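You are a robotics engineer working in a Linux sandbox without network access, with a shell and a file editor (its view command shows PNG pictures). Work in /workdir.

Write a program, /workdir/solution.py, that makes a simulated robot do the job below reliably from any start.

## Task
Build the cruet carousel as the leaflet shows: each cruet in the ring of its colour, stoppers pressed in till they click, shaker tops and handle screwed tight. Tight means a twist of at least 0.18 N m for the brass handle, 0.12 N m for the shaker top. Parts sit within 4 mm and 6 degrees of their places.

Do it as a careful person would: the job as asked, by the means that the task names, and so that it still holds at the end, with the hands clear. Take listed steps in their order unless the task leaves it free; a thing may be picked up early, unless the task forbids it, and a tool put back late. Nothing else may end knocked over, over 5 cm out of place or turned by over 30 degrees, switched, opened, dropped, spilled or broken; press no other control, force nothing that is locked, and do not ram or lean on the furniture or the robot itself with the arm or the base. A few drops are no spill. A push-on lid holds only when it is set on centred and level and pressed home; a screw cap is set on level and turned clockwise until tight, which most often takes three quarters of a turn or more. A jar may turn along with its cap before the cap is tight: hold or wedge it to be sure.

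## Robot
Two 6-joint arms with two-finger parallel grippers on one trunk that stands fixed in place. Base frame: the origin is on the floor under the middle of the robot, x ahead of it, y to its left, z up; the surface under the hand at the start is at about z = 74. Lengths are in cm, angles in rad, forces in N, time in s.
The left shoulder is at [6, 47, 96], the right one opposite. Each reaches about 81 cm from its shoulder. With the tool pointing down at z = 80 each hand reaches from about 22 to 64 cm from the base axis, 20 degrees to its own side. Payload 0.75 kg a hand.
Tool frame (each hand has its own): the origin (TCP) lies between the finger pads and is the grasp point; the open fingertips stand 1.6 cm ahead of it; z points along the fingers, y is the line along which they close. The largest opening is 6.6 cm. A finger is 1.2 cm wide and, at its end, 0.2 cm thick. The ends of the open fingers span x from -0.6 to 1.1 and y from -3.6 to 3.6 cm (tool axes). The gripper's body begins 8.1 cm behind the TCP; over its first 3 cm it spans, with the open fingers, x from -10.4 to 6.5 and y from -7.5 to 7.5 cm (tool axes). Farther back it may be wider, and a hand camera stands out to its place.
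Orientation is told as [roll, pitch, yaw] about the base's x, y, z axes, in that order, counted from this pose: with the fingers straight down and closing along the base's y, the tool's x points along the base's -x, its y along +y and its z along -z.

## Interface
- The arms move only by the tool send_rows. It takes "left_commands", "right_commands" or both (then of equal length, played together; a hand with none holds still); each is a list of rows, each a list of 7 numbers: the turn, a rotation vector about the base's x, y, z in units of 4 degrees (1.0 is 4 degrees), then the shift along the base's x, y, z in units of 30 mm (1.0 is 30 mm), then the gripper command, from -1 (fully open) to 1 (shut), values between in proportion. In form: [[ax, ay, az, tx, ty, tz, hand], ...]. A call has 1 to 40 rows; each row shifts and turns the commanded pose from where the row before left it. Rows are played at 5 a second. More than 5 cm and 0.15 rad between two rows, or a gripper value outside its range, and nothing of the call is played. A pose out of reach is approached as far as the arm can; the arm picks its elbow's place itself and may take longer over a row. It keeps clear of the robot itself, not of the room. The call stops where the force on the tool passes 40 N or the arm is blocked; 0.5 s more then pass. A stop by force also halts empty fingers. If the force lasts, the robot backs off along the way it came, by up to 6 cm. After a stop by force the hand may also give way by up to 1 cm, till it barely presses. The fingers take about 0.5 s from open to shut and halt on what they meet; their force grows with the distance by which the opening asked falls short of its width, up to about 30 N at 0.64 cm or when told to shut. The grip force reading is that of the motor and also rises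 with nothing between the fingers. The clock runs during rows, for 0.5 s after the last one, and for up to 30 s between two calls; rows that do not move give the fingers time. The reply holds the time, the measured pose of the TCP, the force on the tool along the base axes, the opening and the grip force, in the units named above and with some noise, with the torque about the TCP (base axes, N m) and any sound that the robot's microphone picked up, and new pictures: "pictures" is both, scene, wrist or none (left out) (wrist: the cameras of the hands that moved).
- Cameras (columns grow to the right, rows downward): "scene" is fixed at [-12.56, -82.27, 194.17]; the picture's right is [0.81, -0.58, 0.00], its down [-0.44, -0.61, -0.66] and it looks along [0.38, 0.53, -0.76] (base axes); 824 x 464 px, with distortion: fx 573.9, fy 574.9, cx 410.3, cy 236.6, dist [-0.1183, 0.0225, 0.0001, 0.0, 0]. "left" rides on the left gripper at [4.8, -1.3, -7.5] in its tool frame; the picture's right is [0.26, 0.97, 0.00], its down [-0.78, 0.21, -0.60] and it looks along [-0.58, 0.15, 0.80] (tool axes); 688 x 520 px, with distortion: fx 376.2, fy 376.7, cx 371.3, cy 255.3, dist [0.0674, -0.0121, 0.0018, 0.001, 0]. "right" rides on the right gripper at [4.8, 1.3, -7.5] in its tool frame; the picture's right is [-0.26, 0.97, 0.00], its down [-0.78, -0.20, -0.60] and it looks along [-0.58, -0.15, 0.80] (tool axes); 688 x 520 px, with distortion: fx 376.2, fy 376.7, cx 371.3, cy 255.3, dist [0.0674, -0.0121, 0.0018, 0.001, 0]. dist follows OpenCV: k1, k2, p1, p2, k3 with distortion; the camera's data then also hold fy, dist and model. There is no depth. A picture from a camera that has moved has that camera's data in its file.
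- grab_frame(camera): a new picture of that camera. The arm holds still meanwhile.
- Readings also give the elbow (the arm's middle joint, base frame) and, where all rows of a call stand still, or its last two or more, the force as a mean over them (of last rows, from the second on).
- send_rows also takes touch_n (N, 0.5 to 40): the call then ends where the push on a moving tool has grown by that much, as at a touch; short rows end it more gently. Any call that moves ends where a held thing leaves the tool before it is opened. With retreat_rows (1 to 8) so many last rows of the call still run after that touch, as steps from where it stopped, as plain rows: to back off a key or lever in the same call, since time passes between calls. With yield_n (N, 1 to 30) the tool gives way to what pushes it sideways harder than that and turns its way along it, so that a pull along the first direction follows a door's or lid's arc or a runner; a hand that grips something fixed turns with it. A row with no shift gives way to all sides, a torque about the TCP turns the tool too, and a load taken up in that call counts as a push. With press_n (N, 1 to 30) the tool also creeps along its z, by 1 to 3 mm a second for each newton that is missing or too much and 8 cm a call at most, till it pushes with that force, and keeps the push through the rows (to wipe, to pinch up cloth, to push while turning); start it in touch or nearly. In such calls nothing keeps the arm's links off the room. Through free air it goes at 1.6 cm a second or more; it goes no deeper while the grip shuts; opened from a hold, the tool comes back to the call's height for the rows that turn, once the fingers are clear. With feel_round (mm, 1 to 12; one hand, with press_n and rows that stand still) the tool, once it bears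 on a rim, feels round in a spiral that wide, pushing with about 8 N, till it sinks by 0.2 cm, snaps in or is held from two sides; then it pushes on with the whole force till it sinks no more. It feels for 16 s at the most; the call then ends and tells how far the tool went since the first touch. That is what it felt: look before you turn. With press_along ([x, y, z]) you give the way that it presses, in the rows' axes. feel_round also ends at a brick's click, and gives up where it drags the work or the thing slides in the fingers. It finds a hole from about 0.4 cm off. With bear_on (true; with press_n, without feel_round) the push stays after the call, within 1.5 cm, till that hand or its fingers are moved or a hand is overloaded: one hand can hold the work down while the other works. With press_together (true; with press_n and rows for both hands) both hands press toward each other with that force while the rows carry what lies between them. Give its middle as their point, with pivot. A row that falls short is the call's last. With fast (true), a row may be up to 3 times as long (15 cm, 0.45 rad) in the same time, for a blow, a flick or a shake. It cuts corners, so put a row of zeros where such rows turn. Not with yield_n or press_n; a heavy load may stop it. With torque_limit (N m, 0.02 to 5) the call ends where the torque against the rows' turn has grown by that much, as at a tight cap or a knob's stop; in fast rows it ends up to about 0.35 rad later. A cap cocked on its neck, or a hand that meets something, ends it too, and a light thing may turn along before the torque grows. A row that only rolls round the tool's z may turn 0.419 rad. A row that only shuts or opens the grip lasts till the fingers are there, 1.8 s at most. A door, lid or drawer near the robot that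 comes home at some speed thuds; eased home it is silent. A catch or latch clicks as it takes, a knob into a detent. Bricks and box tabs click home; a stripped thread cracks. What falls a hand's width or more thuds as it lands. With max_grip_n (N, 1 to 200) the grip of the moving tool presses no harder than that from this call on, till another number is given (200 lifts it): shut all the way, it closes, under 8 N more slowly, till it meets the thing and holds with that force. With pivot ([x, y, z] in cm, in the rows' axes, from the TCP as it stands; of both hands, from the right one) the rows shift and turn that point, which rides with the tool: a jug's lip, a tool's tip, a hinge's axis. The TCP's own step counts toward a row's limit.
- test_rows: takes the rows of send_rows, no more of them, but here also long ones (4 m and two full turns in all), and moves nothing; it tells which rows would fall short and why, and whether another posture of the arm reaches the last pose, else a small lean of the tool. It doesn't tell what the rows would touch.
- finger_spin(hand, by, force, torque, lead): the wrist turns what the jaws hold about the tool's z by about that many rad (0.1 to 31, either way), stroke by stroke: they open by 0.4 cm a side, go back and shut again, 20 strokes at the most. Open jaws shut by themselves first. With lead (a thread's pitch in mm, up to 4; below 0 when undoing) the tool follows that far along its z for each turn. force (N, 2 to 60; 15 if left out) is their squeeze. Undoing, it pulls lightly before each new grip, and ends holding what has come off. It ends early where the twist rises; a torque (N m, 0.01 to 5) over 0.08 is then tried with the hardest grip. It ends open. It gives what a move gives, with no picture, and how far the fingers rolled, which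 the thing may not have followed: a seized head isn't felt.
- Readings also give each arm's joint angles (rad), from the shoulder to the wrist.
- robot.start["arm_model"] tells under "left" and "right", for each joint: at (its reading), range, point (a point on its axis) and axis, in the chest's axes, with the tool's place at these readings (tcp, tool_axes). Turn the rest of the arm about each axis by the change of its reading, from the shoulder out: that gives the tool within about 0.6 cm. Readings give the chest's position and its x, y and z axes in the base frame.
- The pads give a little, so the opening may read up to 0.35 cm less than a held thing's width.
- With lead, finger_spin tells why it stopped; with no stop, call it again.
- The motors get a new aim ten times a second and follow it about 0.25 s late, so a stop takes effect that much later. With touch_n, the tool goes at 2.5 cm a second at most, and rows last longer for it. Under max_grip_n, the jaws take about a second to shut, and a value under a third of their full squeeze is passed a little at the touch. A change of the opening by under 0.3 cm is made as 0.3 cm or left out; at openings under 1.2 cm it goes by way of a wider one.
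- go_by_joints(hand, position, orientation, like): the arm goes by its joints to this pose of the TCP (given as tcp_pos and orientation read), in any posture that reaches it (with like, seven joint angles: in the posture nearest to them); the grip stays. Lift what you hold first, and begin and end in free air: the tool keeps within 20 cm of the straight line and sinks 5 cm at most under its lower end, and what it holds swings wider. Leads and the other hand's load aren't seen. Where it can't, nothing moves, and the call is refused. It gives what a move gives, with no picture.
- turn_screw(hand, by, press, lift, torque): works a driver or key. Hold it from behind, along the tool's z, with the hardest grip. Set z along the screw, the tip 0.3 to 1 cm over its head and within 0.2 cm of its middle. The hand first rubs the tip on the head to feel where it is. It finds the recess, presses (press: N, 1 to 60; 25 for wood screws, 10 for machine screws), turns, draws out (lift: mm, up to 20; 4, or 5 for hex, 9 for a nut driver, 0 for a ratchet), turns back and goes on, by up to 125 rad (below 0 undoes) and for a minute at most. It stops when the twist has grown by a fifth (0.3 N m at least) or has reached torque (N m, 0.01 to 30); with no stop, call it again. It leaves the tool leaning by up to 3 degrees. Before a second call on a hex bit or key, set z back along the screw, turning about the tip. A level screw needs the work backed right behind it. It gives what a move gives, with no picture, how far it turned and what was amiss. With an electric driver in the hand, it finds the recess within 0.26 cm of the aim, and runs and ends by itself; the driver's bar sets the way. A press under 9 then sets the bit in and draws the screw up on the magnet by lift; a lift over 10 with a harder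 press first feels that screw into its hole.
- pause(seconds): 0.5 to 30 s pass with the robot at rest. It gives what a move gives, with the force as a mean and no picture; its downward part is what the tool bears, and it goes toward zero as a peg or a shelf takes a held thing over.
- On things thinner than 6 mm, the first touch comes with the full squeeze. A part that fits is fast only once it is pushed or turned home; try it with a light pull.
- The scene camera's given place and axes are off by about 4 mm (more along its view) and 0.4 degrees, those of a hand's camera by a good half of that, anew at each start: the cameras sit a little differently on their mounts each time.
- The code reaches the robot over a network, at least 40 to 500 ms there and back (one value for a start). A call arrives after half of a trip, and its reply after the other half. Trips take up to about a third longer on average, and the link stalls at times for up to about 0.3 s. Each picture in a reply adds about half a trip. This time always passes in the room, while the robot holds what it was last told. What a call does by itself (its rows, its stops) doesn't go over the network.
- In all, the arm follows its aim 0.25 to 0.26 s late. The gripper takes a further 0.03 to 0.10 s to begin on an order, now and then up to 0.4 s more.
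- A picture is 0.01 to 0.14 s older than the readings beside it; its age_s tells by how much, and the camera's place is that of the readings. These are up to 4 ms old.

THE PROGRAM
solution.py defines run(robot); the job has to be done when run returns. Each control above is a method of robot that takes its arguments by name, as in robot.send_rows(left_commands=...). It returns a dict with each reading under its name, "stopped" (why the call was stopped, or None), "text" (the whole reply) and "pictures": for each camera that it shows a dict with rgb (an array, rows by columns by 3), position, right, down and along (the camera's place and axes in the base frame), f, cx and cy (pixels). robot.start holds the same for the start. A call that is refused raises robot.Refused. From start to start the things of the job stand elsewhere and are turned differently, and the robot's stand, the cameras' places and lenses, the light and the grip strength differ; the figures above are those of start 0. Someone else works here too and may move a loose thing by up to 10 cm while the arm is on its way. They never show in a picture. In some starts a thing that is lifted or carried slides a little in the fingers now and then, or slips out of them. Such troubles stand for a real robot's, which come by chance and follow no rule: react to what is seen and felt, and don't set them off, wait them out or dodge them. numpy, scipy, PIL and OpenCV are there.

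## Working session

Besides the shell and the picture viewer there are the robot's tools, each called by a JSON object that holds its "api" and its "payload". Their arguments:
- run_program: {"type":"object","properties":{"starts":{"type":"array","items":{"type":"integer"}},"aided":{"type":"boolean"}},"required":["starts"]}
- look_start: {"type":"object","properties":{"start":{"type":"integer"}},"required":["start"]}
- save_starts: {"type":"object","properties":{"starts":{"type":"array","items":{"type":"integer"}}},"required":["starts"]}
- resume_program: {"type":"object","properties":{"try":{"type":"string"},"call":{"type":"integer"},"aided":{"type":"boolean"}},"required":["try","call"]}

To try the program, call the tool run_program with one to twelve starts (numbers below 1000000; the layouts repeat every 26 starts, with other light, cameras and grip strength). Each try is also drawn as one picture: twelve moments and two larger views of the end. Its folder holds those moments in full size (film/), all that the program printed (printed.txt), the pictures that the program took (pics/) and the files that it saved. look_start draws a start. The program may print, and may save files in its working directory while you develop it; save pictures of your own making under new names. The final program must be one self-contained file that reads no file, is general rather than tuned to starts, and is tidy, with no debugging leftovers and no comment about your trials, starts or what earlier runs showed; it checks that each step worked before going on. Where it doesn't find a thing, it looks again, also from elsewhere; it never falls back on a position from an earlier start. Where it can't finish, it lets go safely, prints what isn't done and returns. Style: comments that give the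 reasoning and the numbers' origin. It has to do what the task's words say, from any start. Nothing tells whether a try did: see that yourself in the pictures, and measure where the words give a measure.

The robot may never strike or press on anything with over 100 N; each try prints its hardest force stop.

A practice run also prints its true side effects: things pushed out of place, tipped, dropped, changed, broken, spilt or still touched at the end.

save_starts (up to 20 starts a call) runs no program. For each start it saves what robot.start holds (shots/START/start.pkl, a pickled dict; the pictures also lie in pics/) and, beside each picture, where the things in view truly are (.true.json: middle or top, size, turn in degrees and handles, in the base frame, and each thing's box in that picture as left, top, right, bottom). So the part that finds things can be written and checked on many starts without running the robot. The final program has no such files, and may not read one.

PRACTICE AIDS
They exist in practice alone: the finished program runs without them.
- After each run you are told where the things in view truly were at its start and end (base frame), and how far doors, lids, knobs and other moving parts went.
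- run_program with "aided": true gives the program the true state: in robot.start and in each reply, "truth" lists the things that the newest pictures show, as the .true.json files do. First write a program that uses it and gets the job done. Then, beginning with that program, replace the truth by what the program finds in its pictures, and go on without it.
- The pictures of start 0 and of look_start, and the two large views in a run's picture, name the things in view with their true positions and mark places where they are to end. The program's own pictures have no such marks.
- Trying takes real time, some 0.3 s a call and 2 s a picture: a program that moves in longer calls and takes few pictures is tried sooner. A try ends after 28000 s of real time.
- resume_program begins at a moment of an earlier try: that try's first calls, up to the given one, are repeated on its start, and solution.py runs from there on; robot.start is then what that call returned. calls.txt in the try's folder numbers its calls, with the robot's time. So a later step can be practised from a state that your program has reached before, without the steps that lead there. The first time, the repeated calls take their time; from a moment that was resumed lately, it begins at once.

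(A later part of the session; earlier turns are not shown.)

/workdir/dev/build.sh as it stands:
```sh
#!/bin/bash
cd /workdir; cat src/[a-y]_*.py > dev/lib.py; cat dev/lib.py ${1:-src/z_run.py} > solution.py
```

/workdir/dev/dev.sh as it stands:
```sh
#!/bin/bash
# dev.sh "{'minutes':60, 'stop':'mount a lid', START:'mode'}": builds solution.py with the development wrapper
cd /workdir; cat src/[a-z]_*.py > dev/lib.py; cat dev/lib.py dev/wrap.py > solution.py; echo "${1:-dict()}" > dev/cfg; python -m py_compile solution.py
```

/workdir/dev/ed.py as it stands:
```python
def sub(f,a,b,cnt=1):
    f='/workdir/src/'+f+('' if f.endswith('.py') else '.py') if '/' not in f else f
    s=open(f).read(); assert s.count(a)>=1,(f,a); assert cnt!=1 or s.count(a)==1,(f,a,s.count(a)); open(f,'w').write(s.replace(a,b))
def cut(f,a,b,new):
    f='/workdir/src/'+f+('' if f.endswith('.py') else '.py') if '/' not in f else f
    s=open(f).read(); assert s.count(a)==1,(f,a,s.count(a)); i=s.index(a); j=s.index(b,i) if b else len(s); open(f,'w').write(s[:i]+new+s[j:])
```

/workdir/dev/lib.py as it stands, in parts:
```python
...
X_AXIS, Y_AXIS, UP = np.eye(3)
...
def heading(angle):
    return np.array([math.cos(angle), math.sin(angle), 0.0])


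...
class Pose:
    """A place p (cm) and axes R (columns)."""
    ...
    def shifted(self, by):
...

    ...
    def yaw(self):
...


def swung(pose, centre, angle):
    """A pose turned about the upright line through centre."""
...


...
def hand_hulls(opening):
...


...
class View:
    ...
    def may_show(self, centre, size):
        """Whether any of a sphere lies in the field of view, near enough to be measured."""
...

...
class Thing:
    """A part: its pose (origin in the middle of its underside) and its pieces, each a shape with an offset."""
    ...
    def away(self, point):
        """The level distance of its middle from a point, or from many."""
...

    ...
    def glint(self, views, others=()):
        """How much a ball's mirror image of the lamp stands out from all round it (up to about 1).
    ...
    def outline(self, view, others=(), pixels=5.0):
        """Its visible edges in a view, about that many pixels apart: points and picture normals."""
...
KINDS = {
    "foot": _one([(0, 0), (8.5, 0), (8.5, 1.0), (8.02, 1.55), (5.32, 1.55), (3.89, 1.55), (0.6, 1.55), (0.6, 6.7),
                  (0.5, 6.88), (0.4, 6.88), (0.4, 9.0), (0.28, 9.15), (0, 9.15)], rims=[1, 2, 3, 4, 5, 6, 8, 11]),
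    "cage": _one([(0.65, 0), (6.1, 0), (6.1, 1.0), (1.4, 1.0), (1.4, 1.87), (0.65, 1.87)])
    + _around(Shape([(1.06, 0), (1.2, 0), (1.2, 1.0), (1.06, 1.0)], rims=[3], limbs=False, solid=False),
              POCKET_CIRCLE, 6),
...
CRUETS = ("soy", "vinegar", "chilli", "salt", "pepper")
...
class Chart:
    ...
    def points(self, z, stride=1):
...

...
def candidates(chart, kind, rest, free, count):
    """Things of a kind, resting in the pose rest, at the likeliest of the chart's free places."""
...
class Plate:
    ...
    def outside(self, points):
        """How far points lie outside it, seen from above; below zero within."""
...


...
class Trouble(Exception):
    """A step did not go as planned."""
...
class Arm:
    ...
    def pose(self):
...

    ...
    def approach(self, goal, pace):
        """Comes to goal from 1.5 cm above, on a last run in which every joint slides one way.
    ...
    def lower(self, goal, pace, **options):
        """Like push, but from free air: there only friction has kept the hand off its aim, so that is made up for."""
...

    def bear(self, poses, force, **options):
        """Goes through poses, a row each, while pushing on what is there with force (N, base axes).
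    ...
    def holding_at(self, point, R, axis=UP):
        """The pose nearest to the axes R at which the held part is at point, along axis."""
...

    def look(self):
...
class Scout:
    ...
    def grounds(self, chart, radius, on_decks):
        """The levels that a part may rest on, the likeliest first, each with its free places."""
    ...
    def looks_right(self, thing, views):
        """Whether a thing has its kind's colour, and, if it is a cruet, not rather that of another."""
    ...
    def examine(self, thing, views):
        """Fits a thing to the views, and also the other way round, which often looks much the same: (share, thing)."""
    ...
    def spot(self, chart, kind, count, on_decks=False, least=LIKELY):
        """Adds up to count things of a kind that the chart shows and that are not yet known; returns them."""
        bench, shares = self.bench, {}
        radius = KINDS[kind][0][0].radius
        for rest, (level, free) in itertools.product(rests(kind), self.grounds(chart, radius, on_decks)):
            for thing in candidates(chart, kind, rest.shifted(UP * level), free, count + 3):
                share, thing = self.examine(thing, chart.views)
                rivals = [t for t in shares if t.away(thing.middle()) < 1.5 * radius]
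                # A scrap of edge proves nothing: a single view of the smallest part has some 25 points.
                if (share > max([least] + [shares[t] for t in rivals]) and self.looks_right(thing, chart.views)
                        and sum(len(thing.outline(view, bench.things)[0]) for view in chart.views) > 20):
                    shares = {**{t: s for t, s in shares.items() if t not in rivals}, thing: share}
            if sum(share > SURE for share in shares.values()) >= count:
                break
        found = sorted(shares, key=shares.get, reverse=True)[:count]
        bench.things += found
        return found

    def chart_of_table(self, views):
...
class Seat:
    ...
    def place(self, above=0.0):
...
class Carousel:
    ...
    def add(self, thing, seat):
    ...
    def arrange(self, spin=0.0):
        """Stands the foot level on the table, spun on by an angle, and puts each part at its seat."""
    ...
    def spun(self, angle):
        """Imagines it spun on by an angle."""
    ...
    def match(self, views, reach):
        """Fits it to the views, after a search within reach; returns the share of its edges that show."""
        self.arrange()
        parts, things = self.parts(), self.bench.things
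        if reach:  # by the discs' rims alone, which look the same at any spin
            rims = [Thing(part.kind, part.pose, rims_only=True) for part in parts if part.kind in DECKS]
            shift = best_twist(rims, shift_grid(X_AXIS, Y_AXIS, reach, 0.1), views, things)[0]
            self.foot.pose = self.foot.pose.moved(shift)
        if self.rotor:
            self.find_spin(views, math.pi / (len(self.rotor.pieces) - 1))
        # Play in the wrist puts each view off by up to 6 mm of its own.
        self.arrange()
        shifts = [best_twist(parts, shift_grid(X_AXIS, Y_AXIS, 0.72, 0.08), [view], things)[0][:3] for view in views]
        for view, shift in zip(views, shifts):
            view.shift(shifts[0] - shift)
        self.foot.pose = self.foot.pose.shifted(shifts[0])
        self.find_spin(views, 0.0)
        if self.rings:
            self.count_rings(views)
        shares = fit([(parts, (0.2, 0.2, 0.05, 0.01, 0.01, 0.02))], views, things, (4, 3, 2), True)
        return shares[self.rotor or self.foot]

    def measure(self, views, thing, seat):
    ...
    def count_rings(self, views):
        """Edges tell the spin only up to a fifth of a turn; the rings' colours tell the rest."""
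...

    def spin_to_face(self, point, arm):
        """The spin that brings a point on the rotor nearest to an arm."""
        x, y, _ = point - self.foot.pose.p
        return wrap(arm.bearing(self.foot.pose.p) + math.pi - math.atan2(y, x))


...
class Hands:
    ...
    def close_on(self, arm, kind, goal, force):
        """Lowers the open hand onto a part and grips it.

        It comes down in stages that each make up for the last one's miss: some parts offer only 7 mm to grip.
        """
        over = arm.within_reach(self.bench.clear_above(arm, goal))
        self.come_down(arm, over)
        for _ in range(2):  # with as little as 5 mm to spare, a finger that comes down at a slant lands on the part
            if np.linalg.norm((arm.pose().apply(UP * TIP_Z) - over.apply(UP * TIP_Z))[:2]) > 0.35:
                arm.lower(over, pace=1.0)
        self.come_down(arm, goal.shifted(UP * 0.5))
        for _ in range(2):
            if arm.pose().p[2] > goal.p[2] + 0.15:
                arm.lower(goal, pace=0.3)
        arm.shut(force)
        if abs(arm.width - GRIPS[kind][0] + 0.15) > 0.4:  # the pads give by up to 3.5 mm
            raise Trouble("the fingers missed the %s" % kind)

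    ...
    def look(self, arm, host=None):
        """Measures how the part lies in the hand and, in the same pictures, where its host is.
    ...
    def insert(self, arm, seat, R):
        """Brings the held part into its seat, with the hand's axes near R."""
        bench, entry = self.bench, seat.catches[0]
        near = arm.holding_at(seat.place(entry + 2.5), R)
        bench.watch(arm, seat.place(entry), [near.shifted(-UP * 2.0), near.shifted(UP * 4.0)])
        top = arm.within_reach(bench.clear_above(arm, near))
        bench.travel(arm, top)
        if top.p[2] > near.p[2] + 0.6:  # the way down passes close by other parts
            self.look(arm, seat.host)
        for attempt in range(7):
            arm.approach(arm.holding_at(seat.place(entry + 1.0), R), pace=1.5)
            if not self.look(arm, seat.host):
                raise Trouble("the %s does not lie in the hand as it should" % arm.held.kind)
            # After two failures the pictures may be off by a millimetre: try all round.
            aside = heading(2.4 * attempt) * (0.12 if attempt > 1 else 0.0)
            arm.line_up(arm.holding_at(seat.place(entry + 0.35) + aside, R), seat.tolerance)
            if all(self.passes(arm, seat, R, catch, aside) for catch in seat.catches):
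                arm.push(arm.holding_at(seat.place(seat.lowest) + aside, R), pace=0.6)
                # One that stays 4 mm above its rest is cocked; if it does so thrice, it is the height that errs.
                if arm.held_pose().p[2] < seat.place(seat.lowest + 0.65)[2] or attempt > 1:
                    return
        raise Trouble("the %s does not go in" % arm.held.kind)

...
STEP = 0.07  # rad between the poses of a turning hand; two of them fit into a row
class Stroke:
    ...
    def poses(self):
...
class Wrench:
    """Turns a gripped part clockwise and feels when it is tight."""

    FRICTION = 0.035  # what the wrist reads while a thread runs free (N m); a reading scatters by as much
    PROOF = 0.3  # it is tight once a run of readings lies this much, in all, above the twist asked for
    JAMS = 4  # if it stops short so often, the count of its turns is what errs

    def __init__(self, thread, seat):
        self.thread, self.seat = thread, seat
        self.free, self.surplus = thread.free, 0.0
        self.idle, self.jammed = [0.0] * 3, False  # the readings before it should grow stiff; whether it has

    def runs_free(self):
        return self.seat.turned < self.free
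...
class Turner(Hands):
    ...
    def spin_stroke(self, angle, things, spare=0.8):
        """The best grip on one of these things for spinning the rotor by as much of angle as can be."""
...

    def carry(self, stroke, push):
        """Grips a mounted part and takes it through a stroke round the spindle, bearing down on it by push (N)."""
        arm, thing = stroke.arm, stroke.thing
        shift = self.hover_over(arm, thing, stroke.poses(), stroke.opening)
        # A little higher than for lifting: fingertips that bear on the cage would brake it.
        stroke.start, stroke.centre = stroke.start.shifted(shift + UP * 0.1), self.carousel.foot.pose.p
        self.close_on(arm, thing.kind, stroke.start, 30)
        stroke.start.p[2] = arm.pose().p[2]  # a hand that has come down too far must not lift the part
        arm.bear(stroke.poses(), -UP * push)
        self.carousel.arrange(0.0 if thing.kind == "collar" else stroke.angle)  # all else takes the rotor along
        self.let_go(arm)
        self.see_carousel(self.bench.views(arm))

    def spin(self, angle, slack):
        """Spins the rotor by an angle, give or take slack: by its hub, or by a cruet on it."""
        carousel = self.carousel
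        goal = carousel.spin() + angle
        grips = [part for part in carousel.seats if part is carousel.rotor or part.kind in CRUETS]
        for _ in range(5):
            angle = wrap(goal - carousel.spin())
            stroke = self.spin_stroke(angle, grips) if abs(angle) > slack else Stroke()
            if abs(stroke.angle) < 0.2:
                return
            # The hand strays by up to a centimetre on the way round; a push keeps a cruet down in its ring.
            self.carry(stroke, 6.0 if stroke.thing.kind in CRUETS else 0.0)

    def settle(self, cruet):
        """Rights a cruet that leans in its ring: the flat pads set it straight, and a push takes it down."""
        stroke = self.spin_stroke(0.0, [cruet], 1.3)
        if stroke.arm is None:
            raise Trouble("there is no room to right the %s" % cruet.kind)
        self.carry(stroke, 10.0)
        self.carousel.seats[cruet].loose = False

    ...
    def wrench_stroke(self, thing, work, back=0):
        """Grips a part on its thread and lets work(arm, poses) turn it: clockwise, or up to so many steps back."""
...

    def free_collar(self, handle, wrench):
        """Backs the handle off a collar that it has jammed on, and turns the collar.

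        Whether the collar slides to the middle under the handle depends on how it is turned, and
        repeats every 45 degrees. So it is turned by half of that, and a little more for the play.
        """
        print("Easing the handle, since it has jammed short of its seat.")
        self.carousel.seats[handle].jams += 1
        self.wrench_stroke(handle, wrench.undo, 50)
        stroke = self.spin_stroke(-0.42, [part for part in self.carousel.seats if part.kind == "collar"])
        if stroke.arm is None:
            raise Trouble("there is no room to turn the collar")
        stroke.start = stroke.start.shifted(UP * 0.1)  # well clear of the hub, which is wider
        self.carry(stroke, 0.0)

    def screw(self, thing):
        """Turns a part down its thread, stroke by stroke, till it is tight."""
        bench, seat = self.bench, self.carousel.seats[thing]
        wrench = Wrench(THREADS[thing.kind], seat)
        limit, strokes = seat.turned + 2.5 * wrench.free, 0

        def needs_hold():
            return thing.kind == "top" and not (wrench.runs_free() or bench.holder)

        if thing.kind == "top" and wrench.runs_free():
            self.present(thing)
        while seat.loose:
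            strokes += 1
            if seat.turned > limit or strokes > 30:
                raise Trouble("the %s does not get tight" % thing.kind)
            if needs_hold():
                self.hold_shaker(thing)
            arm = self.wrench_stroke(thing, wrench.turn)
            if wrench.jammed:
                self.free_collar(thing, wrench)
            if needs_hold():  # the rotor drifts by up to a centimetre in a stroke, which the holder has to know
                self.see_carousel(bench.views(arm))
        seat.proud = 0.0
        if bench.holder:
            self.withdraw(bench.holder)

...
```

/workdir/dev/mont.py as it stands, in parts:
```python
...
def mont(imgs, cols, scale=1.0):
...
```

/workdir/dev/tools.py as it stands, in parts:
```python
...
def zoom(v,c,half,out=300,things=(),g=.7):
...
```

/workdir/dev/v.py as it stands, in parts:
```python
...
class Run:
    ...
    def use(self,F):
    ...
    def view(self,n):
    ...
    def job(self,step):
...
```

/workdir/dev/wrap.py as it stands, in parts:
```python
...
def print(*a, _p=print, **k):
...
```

```bash
cd /workdir/dev; cat > /tmp/e1.py <<'EOF'
from ed import *
# --- jam remedy
cut('m_turn','    def free_collar(self, handle, wrench):','    def screw(self, thing):','''    def free_collar(self, handle, wrench):
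        """Backs the handle off a collar that it has jammed on, and shifts the collar.

        Whether the collar slides to the middle under the handle depends on the side to which it lies
        off, and on how it is turned, which repeats every 45 degrees. So it is turned by half of that,
        and meanwhile nudged to a side that goes on by the golden angle from jam to jam.
        """
        print("Easing the handle, since it has jammed short of its seat.")
        seat = self.carousel.seats[handle]
        seat.jams += 1
        for _ in range(3):  # a turn short of its seat, it leaves the collar a millimetre of play
            steps = round((wrench.thread.early - 5.6 - seat.turned) / -STEP)
            if steps > 12:
                self.wrench_stroke(handle, wrench.undo, steps)
        stroke = self.spin_stroke(-0.42, [part for part in self.carousel.seats if part.kind == "collar"])
        if stroke.arm is None:
            raise Trouble("there is no room to turn the collar")
        stroke.start = stroke.start.shifted(UP * 0.1)  # well clear of the hub, which is wider
        self.carry(stroke, 2.0 * heading(2.4 * seat.jams))

''')
sub('m_turn','steps = round((wrench.thread.early - 5.6 - seat.turned) / -STEP)','steps = round((seat.turned - wrench.thread.early + 5.6) / STEP)')
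sub('m_turn','''    def carry(self, stroke, push):
        """Grips a mounted part and takes it through a stroke round the spindle, bearing down on it by push (N)."""''','''    def carry(self, stroke, force):
        """Grips a mounted part and takes it through a stroke round the spindle, bearing on it with a force (N)."""''')
sub('m_turn','arm.bear(stroke.poses(), -UP * push)','arm.bear(stroke.poses(), force)')
sub('m_turn','self.carry(stroke, 6.0 if stroke.thing.kind in CRUETS else 0.0)','self.carry(stroke, -UP * (6.0 if stroke.thing.kind in CRUETS else 0.0))')
sub('m_turn','self.carry(stroke, 10.0)','self.carry(stroke, -UP * 10.0)')
sub('m_turn','JAMS = 4  #','JAMS = 7  #')
sub('m_turn','''                self.free_collar(thing, wrench)
''','''                self.free_collar(thing, wrench)
                strokes = 0
''')
# --- the cage's spin
sub('k_carousel','''        if self.rings:
            self.count_rings(views)
''','''        if self.rings:
            self.count_rings(views)
        else:
            self.count_balls(views)
''')
sub('k_carousel','''    def spin_to_face(self''','''    def count_balls(self, views):
        """The cage looks the same after a sixth of a turn; the balls in it, each glinting by about 1, tell the rest."""
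        balls, glints = [part for part in self.seats if part.kind == "ball"], []
        for sixths in range(6):
            with self.spun(sixths * math.pi / 3):
                glints.append(sum(ball.glint(views, self.bench.things) for ball in balls))
        if max(glints) > glints[0] + 0.55:
            self.arrange(np.argmax(glints) * math.pi / 3)

    def spin_to_face(self''')
sub('l_hands','''            arm.approach(arm.holding_at(seat.place(entry + 1.0), R), pace=1.5)
            if not self.look(arm, seat.host):
                raise Trouble("the %s does not lie in the hand as it should" % arm.held.kind)
''','''            above = seat.place(entry + 1.0)
            arm.approach(arm.holding_at(above, R), pace=1.5)
            if not self.look(arm, seat.host):
                raise Trouble("the %s does not lie in the hand as it should" % arm.held.kind)
            if np.linalg.norm(seat.place(entry + 1.0) - above) > 3.5:  # so low down, other parts are in the way
                raise Trouble("the seat of the %s is not where it was" % arm.held.kind)
''')
sub('l_hands','''            if arm.pose().p[2] > goal.p[2] + 0.15:
                arm.lower(goal, pace=0.3)
''','''            if not -0.4 < arm.pose().p[2] - goal.p[2] < 0.15:
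                arm.lower(goal, pace=0.3)
''')
EOF
PYTHONPATH=.:$PYTHONPATH python /tmp/e1.py && ./dev.sh "{'minutes':100,'troubles':6}" && cat > z30.py <<'EOF'
# count_balls on logged snapshots
from v import *
import lib
for name in sys.argv[1:]:
    R=Run(name.replace('.','_start')); out=[]; seen=set()
    for F in R.fits:
        ks=[(k,l) for k,_,_,l in F['things']]
        if not any(k=='cage' and l for k,l in ks) or any(k=='platter' and l for k,l in ks): continue
        n=max(v[0] for v in F['views'])
        if n in seen: continue
        seen.add(n); R.use(F)
        try: V=[R.view(v[0]) for v in F['views']]
        except Exception as e: continue
        for v,m in zip(V,F['views']): v.other_hands=[(Pose(*p),hand_hulls(V[0].opening)) for p in m[2]]
        T=[Thing(k,Pose(p,Rr)) for k,p,Rr,_ in F['things']]
        cage=[t for t in T if t.kind=='cage'][0]
        balls=[t for t in T if t.kind=='ball' and abs(t.away(cage.pose.p)-4.6)<.3 and abs(t.pose.p[2]-cage.pose.p[2])<.2]
        if not 0<len(balls)<6: continue
        g=[]; P=[b.pose for b in balls]
        for s in range(6):
            for b,p in zip(balls,P): b.pose=swung(p,cage.pose.p,s*math.pi/3)
            g.append(sum(b.glint(V,T) for b in balls))
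        out.append((n,len(balls),max(g[1:])-g[0],int(np.argmax(g))))
    print(name,len(out),'max gains:',['%d:%d %.2f(%d)'%o for o in sorted(out,key=lambda o:-o[2])[:7]],flush=True)
EOF
(timeout 200 python z30.py 037.27 035.27 035.32 035.39 035.42 > /tmp/a1.txt 2>&1 &) ; timeout 200 python z30.py 035.48 035.50 035.93 035.95 035.72 035.89; sleep 2; cat /tmp/a1.txt
```

```text
035.48 5 max gains: ['188:4 0.00(3)', '148:2 -0.68(0)', '208:5 -0.82(0)', '168:3 -0.91(0)', '128:1 -0.94(0)']
035.50 5 max gains: ['214:5 -0.02(0)', '194:4 -0.40(0)', '154:2 -0.67(0)', '174:3 -0.69(0)', '134:1 -0.94(0)']
035.93 7 max gains: ['201:3 -0.07(0)', '256:5 -0.57(0)', '224:4 -0.75(0)', '180:2 -0.80(0)', '236:4 -0.84(0)', '160:1 -0.86(0)', '214:4 -0.96(0)']
035.95 7 max gains: ['199:3 -0.10(0)', '220:4 -0.59(0)', '179:2 -0.73(0)', '244:5 -0.79(0)', '256:5 -0.80(0)', '233:5 -0.91(0)', '159:1 -1.04(0)']
035.72 9 max gains: ['183:3 -0.06(0)', '206:4 -0.69(0)', '161:3 -0.74(0)', '149:2 -0.85(0)', '239:5 -0.86(0)', '128:1 -1.04(0)', '170:3 -1.04(0)']
035.89 7 max gains: ['189:4 -0.08(0)', '213:5 -0.46(0)', '169:3 -0.61(0)', '225:5 -0.79(0)', '202:5 -0.95(0)', '149:2 -0.97(0)', '129:1 -1.00(0)']
037.27 12 max gains: ['219:5 0.97(5)', '214:5 0.92(5)', '229:5 0.90(5)', '190:4 -0.01(0)', '256:5 -0.07(0)', '251:5 -0.08(0)', '169:3 -0.14(0)']
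035.27 5 max gains: ['209:5 0.05(2)', '189:4 -0.04(0)', '169:3 -0.79(0)', '149:2 -0.94(0)', '129:1 -0.94(0)']
035.32 9 max gains: ['217:5 -0.51(0)', '162:3 -0.78(0)', '227:5 -0.78(0)', '150:2 -0.80(0)', '240:5 -0.84(0)', '171:3 -0.85(0)', '184:3 -0.89(0)']
035.39 5 max gains: ['216:5 -0.04(0)', '196:4 -0.07(0)', '175:3 -0.56(0)', '155:2 -0.77(0)', '135:1 -0.80(0)']
035.42 7 max gains: ['173:3 -0.11(0)', '186:4 -0.89(0)', '209:4 -0.89(0)', '151:2 -0.89(0)', '229:5 -0.90(0)', '131:1 -0.98(0)', '196:4 -1.00(0)']
```

```bash
cd /workdir/dev; (JAMS=2 timeout 280 python mock.py 032.61 > /tmp/mock.txt 2>&1 &); W=150 ./lg 037.27 280 420 | grep -E "STEP|PRINT|spot|miss" | grep -v "approach\|push" | head -20; ls ../runs/037_start27/st | head -20; sed -n 175,267p ../src/f_find.py
```

```text
 280 506.3 >miss ball[34.68 3.57 75.55]
 280 506.3 == STEP 11 mount a ball cpu 82 MB 277 min 17.0
 291 531.0 >spot v ball 1
 291 531.0 <spot [] 
 322 576.5 >spot v ball 1
 322 576.5 <spot [] cpu 3
 322 576.5 PRINT Looking again, since a ball can't be found.
 322 576.5 == STEP 12 check cpu 86 MB 277 min 19.1
 332 592.9 == STEP 13 mount a ball cpu 87 MB 277 min 19.6
 343 616.7 >spot v ball 1
 343 616.7 <spot [] 
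 343 616.7 >spot v platter 1
 343 616.7 <spot [] 
 343 616.7 >spot v collar 1
 343 616.7 <spot [] 
 343 616.7 >spot v handle 1
 343 616.7 <spot [] cpu 5
 343 616.7 >spot v pepper 1
 343 616.7 <spot [] cpu 5
 343 616.7 >spot v salt 1
s_0_0_37.89_17.51_98.23_34.19_-8.51_101.92_0.00.pkl
s_10_269_29.93_3.84_80.41_19.53_-13.48_90.72_48.94.pkl
s_11_280_32.43_39.75_98.30_30.47_-4.43_95.22_50.63.pkl
s_12_322_32.13_39.88_97.81_44.24_-37.33_92.52_57.65.pkl
s_13_332_32.23_39.86_97.76_25.60_-5.95_93.70_59.29.pkl
s_14_374_32.32_40.05_97.65_43.38_-38.92_92.55_69.12.pkl
s_15_384_32.25_40.01_97.68_29.76_-3.97_95.07_73.31.pkl
s_16_426_32.20_40.10_97.67_44.86_-36.69_92.56_83.43.pkl
s_17_436_32.31_40.10_97.66_24.59_-4.16_93.77_85.95.pkl
s_1_52_27.15_21.62_96.77_25.90_-39.46_97.10_8.86.pkl
s_2_64_36.81_16.99_91.76_32.56_-0.96_85.70_13.89.pkl
s_3_75_32.47_39.81_97.56_29.60_-4.22_95.21_15.43.pkl
s_4_96_26.55_18.40_96.07_32.39_-1.13_85.65_18.81.pkl
s_5_117_28.94_3.55_80.46_31.07_-17.26_89.85_22.54.pkl
s_6_137_33.48_4.54_79.80_34.69_-15.98_90.12_25.74.pkl
s_7_157_28.14_-1.58_85.26_29.54_-21.39_91.01_29.23.pkl
s_8_177_36.85_1.29_85.20_29.43_-17.95_89.93_32.75.pkl
s_9_198_31.36_-4.29_80.57_31.40_-24.56_90.10_36.12.pkl
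    """For each yaw that matters, how well a thing at its height would show at each place of the chart."""
    rest = thing.pose
    if thing.kind == "ball":
        yield 0.0, chart.glints(rest.p[2] + 1.5)
    elif thing.upright():
        ring = np.array([heading(a) for a in np.arange(400) * math.pi / 200])
        marks = [(r * ring + UP * (rest.p[2] + z), np.cross(UP, ring)) for r, z in MARKS[thing.kind]]
        yield 0.0, chart.match(*(np.concatenate(part) for part in zip(*marks)))
    else:
        # Its edges as seen from above, as far as they run level, each put on the nearest half centimetre.
        eye = rest.local(thing.middle() + [0.1, 0.1, 60.0])
        points, tangents = thing.pieces[0][0].edges(eye, 0.05)
        points, tangents = rest.apply(points), tangents @ rest.R.T
        keep = (np.abs(tangents[:, 2]) < 0.6) & ~thing.blocks(points, rest.apply(eye))
        points, tangents = points[keep] - thing.middle() * [1, 1, 0], tangents[keep]
        points[:, 2] = np.round(points[:, 2] * 2) / 2
        for yaw in np.arange(1 if thing.inverted() else 24) * math.pi / 12:
            yield yaw, chart.match(points @ turn(UP * yaw).T, tangents @ turn(UP * yaw).T)


def candidates(chart, kind, rest, free, count):
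    """Things of a kind, resting in the pose rest, at the likeliest of the chart's free places."""
    thing = Thing(kind, rest)
    score, best_yaw = np.full(free.shape, -1.0), np.zeros(free.shape)
    for yaw, trial in matches(chart, thing):
        better = free & (trial > score)
        score[better], best_yaw[better] = trial[better], yaw
    things = []
    for i, j in chart.peaks(score, count):
        if score[i, j] > 0.15:
            things.append(Thing(kind, resting(kind, rest, [chart.xs[i], chart.ys[j], 0.0], best_yaw[i, j])))
            if len(thing.pieces) > 1:
                find_spin(things[-1], chart.views)
    return things


def find_spin(thing, views, others=()):
    """Turns the cage or the platter about its axis until its pockets or rings lie on those of the pictures.

    It turns by half their pitch at the most, so each piece keeps its number.
    """
    pitch = 2 * math.pi / (len(thing.pieces) - 1)
    shape, offset = thing.pieces[1]
    spins = np.arange(-0.5, 0.5, 0.01) * pitch
    phi = np.arange(20) * math.pi / 10
    out = np.c_[np.cos(phi), np.sin(phi), 0 * phi]
    centres = np.array([[turn(UP * spin) @ piece[1] for piece in thing.pieces[1:]] for spin in spins])
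    total, count = np.zeros(len(spins)), np.zeros(len(spins))
    for view in views:
        if view.may_show(thing.middle(), thing.size):
            # Inside a pocket or ring the colour is another than just outside.
            inner, outer = (view.project(thing.pose.apply(centres[:, :, None] + out * (shape.radius + d)
                                                          + UP * (shape.height + 1.0) / 2)) for d in (-0.45, 0.45))
            flat = inner.reshape(len(spins), -1, 2).astype(np.float32)
            clear = view.clear_at(flat) * view.clear_at(outer.reshape(flat.shape).astype(np.float32))
            change = np.linalg.norm(view.tones(inner) - view.tones(outer), axis=-1)
            total += (np.minimum(change, 3.0).reshape(clear.shape) * clear).sum(axis=1)
            count += clear.sum(axis=1)
    thing.pose = Pose(thing.pose.p, thing.pose.R @ turn(UP * spins[np.argmax(total / (count + 10))]))


class Plate:
    """A flat rectangle with round corners that lies roughly square to the robot: a tray or the ball strip."""

    def __init__(self, pose, half, corner):
        self.pose, self.half, self.corner = pose, np.array(half), corner

    def border(self, spacing, inset=0.0):
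        """Points and tangents along its straight edges."""
        points, tangents = [], []
        for axis, sign in ((0, 1), (0, -1), (1, 1), (1, -1)):
            length = self.half[1 - axis] - max(self.corner, inset)
            for t in np.linspace(-length, length, int(2 * length / spacing) + 2):
                points.append(np.eye(3)[axis] * sign * (self.half[axis] - inset) + np.eye(3)[1 - axis] * t)
                tangents.append(np.eye(3)[1 - axis])
        return self.pose.apply(points), np.array(tangents) @ self.pose.R.T

    def outside(self, points):
        """How far points lie outside it, seen from above; below zero within."""
        beyond = np.abs((points[..., :2] - self.pose.p[:2]) @ self.pose.R[:2, :2]) - self.half
        return np.linalg.norm(np.maximum(beyond, 0), axis=-1) + np.minimum(beyond.max(axis=-1), 0)


def find_plate(chart, half, corner, z, allowed):
    """The best match for a plate with its top at z and its middle at an allowed place: (score, plate)."""
    best = (-1.0, None)
    for yaw in np.radians(np.arange(-15.0, 15.1)):
        plate = Plate(Pose(UP * z, turn(UP * yaw)), half, corner)
        score = np.where(allowed, chart.match(*plate.border(chart.cell)), -1)
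        (i, j), = chart.peaks(score, 1)
        plate.pose.p[:2] = chart.xs[i], chart.ys[j]
        best = max(best, (score[i, j], plate), key=lambda b: b[0])
    return best
```

```bash
cd /workdir/dev; cat > z31.py <<'EOF'
from v import *
import lib
R=Run('037_start27'); J=R.job(12); b=J.bench
for a in b.arms: R.C[a.side]=a.chain
V=[R.view(n) for n in R.meta if 281<=n<=322]
ch=J.scout.chart_of_table(V); P=np.array([24.3,40.7,74.5])
print('outside',b.trays[0].outside(P), b.trays[0].pose.p, b.trays[0].pose.yaw(), len(V))
for z in (74.5,75.2):
    g=ch.glints(z+1.5); i,j=np.argmin(abs(ch.xs-P[0])),np.argmin(abs(ch.ys-P[1])); sub=g[i-15:i+16,j-15:j+16]; k=np.unravel_index(sub.argmax(),sub.shape)
    p=np.array([ch.xs[i-15+k[0]],ch.ys[j-15+k[1]],z]); print(z,sub.max(),p,b.trays[0].outside(p),Thing('ball',Pose(p)).glint(V,b.things), J.scout.looks_right(Thing('ball',Pose(p)),V))
ims=[zoom(v,P+UP,4,300,[Thing('ball',Pose(P))]) for v in V if v.may_show(P,0.0)]
cv2.imwrite('/workdir/v/a.png',mont([i for i in ims if i is not None][:8],4))
EOF
python z31.py; cat /tmp/mock.txt
```

```text
outside -0.40000000000007674 [40.6 26.4 75.2] 0.0 19
74.5 0.7470913 [25.  40.7 74.5] -1.1000000000001187 0.6572769953051644 True
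75.2 0.7593387 [24.9 40.6 75.2] -1.0000000000001172 0.7766852688457792 True
```

View /workdir/v/a.png

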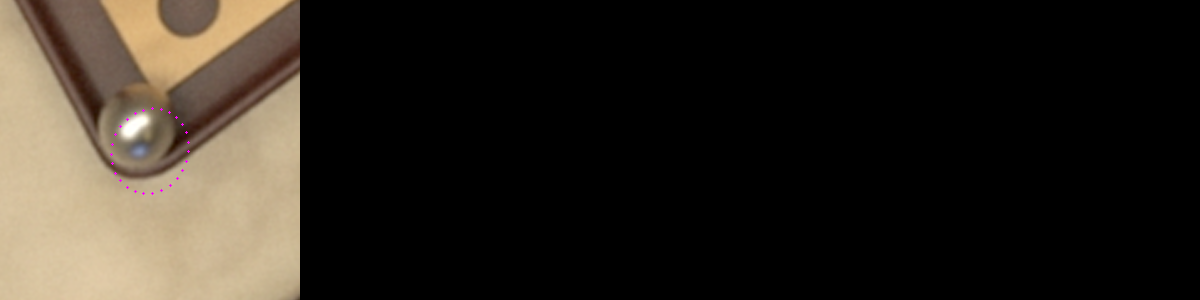

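```bash
cd /workdir/dev; cat >> z31.py <<'EOF'
S=J.scout
for level,free in S.grounds(ch,1.0,True):
    for t in candidates(ch,'ball',Pose(UP*level),free,4):
        p0=t.pose.p.copy(); sh,t=S.examine(t,V); print(level,p0,t.pose.p,'%.2f'%sh,S.looks_right(t,V),sum(len(t.outline(v,b.things)[0]) for v in V))
for n in (343,374):
  pass
V2=[R.view(n) for n in R.meta if 333<=n<=374]; ch=S.chart_of_table(V2); print(S.spot(ch,'ball',1,True), sum(v.may_show(P+UP,0.0) for v in V2))
EOF
python z31.py; cat /tmp/mock.txt
```

```text
outside -0.40000000000007674 [40.6 26.4 75.2] 0.0 19
74.5 0.7470913 [25.  40.7 74.5] -1.1000000000001187 0.6572769953051644 True
75.2 0.7593387 [24.9 40.6 75.2] -1.0000000000001172 0.7766852688457792 True
74.5 [25.  40.7 74.5] [25.01 40.7  74.5 ] 0.68 True 16
74.5 [39.8 37.5 74.5] [39.84 37.41 74.5 ] 0.00 True 24
74.5 [41.  37.7 74.5] [41.02 37.66 74.5 ] -0.00 True 20
74.5 [39.6 39.6 74.5] [39.53 39.65 74.5 ] -0.01 True 27
74.0 [62.1  7.  74. ] [62.13  7.02 74.  ] 0.01 True 48
74.0 [62.1  5.7 74. ] [62.06  5.71 74.  ] 0.02 True 48
74.0 [62.1  8.2 74. ] [62.2   8.23 74.  ] 0.01 True 48
74.0 [62.1  4.5 74. ] [62.09  4.49 74.  ] 0.01 True 48
75.55 [38.4   0.9  75.55] [38.42  0.92 75.55] 0.00 True 84
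75.55 [35.7   4.4  75.55] [35.73  4.33 75.55] 0.00 True 82
75.55 [30.1   4.7  75.55] [30.13  4.67 75.55] 0.01 True 90
75.55 [26.8  -0.7  75.55] [26.83 -0.69 75.55] 0.01 True 61
76.55 [26.8  -0.6  76.55] [26.84 -0.54 76.55] 0.00 True 92
76.55 [32.2   0.9  76.55] [32.27  0.94 76.55] 0.05 True 112
76.55 [27.   -2.1  76.55] [27.   -2.09 76.55] 0.03 True 97
76.55 [34.1   4.   76.55] [34.13  3.99 76.55] 0.02 True 139
[] 1
```

```bash
cd /workdir/dev; cat > /tmp/e2.py <<'EOF'
from ed import *
sub('j_scout','''        radius = KINDS[kind][0][0].radius
        for rest''','''        radius = KINDS[kind][0][0].radius
        # A scrap of edge proves nothing: a single view of the smallest part has some 25 points.
        # A ball that has rolled off to a far corner has 16, but is told by its glint.
        scrap = 12 if kind == "ball" and on_decks else 20
        for rest''')
sub('j_scout','''                # A scrap of edge proves nothing: a single view of the smallest part has some 25 points.
                if (share''','''                if (share''')
sub('j_scout','for view in chart.views) > 20):','for view in chart.views) > scrap):')
EOF
PYTHONPATH=.:$PYTHONPATH python /tmp/e2.py; sleep 20; cat /tmp/mock.txt
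```

```text
032.61 cpu 63 calls 952 rows 6079 pics 241 drag[47.76 -4.  ] cagR0.45 balL0.30 balL0.30 balL0.30 (spin 1.8/2.0) balL0.30 balL0.45 (spin 2.3/2.3) balL0.30 plaL0.60 colL0.45 hanL0.60 [R1.8/0.3] [R1.8/0.3] [R1.8/0.3] [R1.8/0.3] [R1.8/0.3] [R1.8/0.3] [R1.8/0.3] [R1.8/0.3] [R1.8/0.3] [R1.8/0.3] [R1.8/0.3] [R1.8/0.3] [R1.8/0.3] [R1.8/0.3] [R1.8/0.3] [R1.8/0.3] [R1.8/0.3] [R1.8/0.3] [R1.8/0.3] [R1.8/0.3] [R1.8/0.3] 
   !Easing the handle, since it has jammed short of its seat. [R1.8/0.3] [R1.8/0.3] [R1.8/0.3] (spin -0.4/-0.4) [R1.8/0.3] [R1.8/0.3] [R1.8/0.3] 
   !Easing the handle, since it has jammed short of its seat. [R1.8/0.3] [R1.8/0.3] [R1.8/0.3] (spin -0.4/-0.4) [R1.8/0.3] [R1.8/0.3] [R1.8/0.3] [R1.8/0.3] salR0.00 chiR0.15 (spin -2.0/-2.1) NOWATCH pepR0.00 soyR0.60<0.5 m0.9> (spin -2.5/-2.6) vinR0.45 lidR0.15 stoR0.00 press stoR0.15 press (spin 2.3/2.4) topR0.00 (spin -0.8/-0.8) [R5.2/0.0] [R5.2/0.0] {L [41. -3.] yaw-45 in0.76} [R1.4/0.0] NOWATCH (spin 2.0/2.1) topR0.00 (spin -0.8/-0.8) [R5.2/0.0] [R5.2/0.0] {L [41. -3.] yaw-45 in0.76} [R1.4/0.0] NOWATCH 
   !The carousel is built.
```

```bash
cd /workdir; dev/build.sh; python -m py_compile solution.py; awk 'length>120' solution.py; wc solution.py; grep -n -i -E "trial run|start [0-9]|batch|earlier run|practice|debug|TODO|open\(|pickle|import " solution.py; sed -n 1,45p solution.py; python -m pyflakes solution.py 2>&1 | head; grep -n "#" solution.py | grep -i -E "tri(ed|es)|run[s ]|seen|measured|compar" 
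```

```text
  2997  19574 155057 solution.py
1:import collections
2:import contextlib
3:import itertools
4:import math
6:import cv2
7:import numpy as np
8:from scipy import sparse
9:from scipy.optimize import linear_sum_assignment
10:from scipy.spatial import ConvexHull, cKDTree
11:from scipy.spatial.transform import Rotation
import collections
import contextlib
import itertools
import math

import cv2
import numpy as np
from scipy import sparse
from scipy.optimize import linear_sum_assignment
from scipy.spatial import ConvexHull, cKDTree
from scipy.spatial.transform import Rotation

X_AXIS, Y_AXIS, UP = np.eye(3)
TOOL_DOWN = np.diag([-1.0, 1.0, -1.0])  # tool axes at roll = pitch = yaw = 0


def turn(vector):
    """Rotation matrix of a rotation vector."""
    return cv2.Rodrigues(np.asarray(vector, float))[0]


def turn_of(matrix):
    """Rotation vector of a rotation matrix."""
    return Rotation.from_matrix(matrix).as_rotvec()


def skew(v):
    """Cross-product matrices of an array of vectors."""
    m = np.zeros(v.shape[:-1] + (3, 3))
    m[..., 0, 1], m[..., 0, 2], m[..., 1, 2] = -v[..., 2], v[..., 1], -v[..., 0]
    return m - np.swapaxes(m, -1, -2)


def unit(v):
    return v / np.maximum(np.linalg.norm(v, axis=-1, keepdims=True), 1e-9)


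def wrap(angle):
    return (angle + math.pi) % (2 * math.pi) - math.pi


def heading(angle):
    return np.array([math.cos(angle), math.sin(angle), 0.0])


python3.13: No module named pyflakes
622:    # Dividing by the brightness's root keeps edges in the shade comparable with those in the light.
758:# The kit's parts (cm), measured by fitting these sections to close views from several sides.
986:        # Its edges as seen from above, as far as they run level, each put on the nearest half centimetre.
1116:                for arm in rows_by_arm:  # after that the command is the measured pose
1126:    # for each further lead. Both are from comparing commands with readings.
1129:    RUN = np.radians([0.7, 1.6, 0.8, 1.0, 1.0, 1.5])  # a run well beyond the play
1970:        self.shows, self.doubted = True, False  # whether its part showed at the last review; was ever seen too high
2424:# A thread runs free, grows stiff over its last 30 degrees or so, and then stops dead.
2426:#   free: the angle (rad) that surely runs free, a little less than the thread's length gives.
2428:#   push: N, downward. It keeps a shaker from spinning along in its ring while the thread runs free.
2441:    FRICTION = 0.035  # what the wrist reads while a thread runs free (N m); a reading scatters by as much
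2442:    PROOF = 0.3  # it is tight once a run of readings lies this much, in all, above the twist asked for
2760:PATIENCE = 10  # tries without progress, after which the job is given up
```

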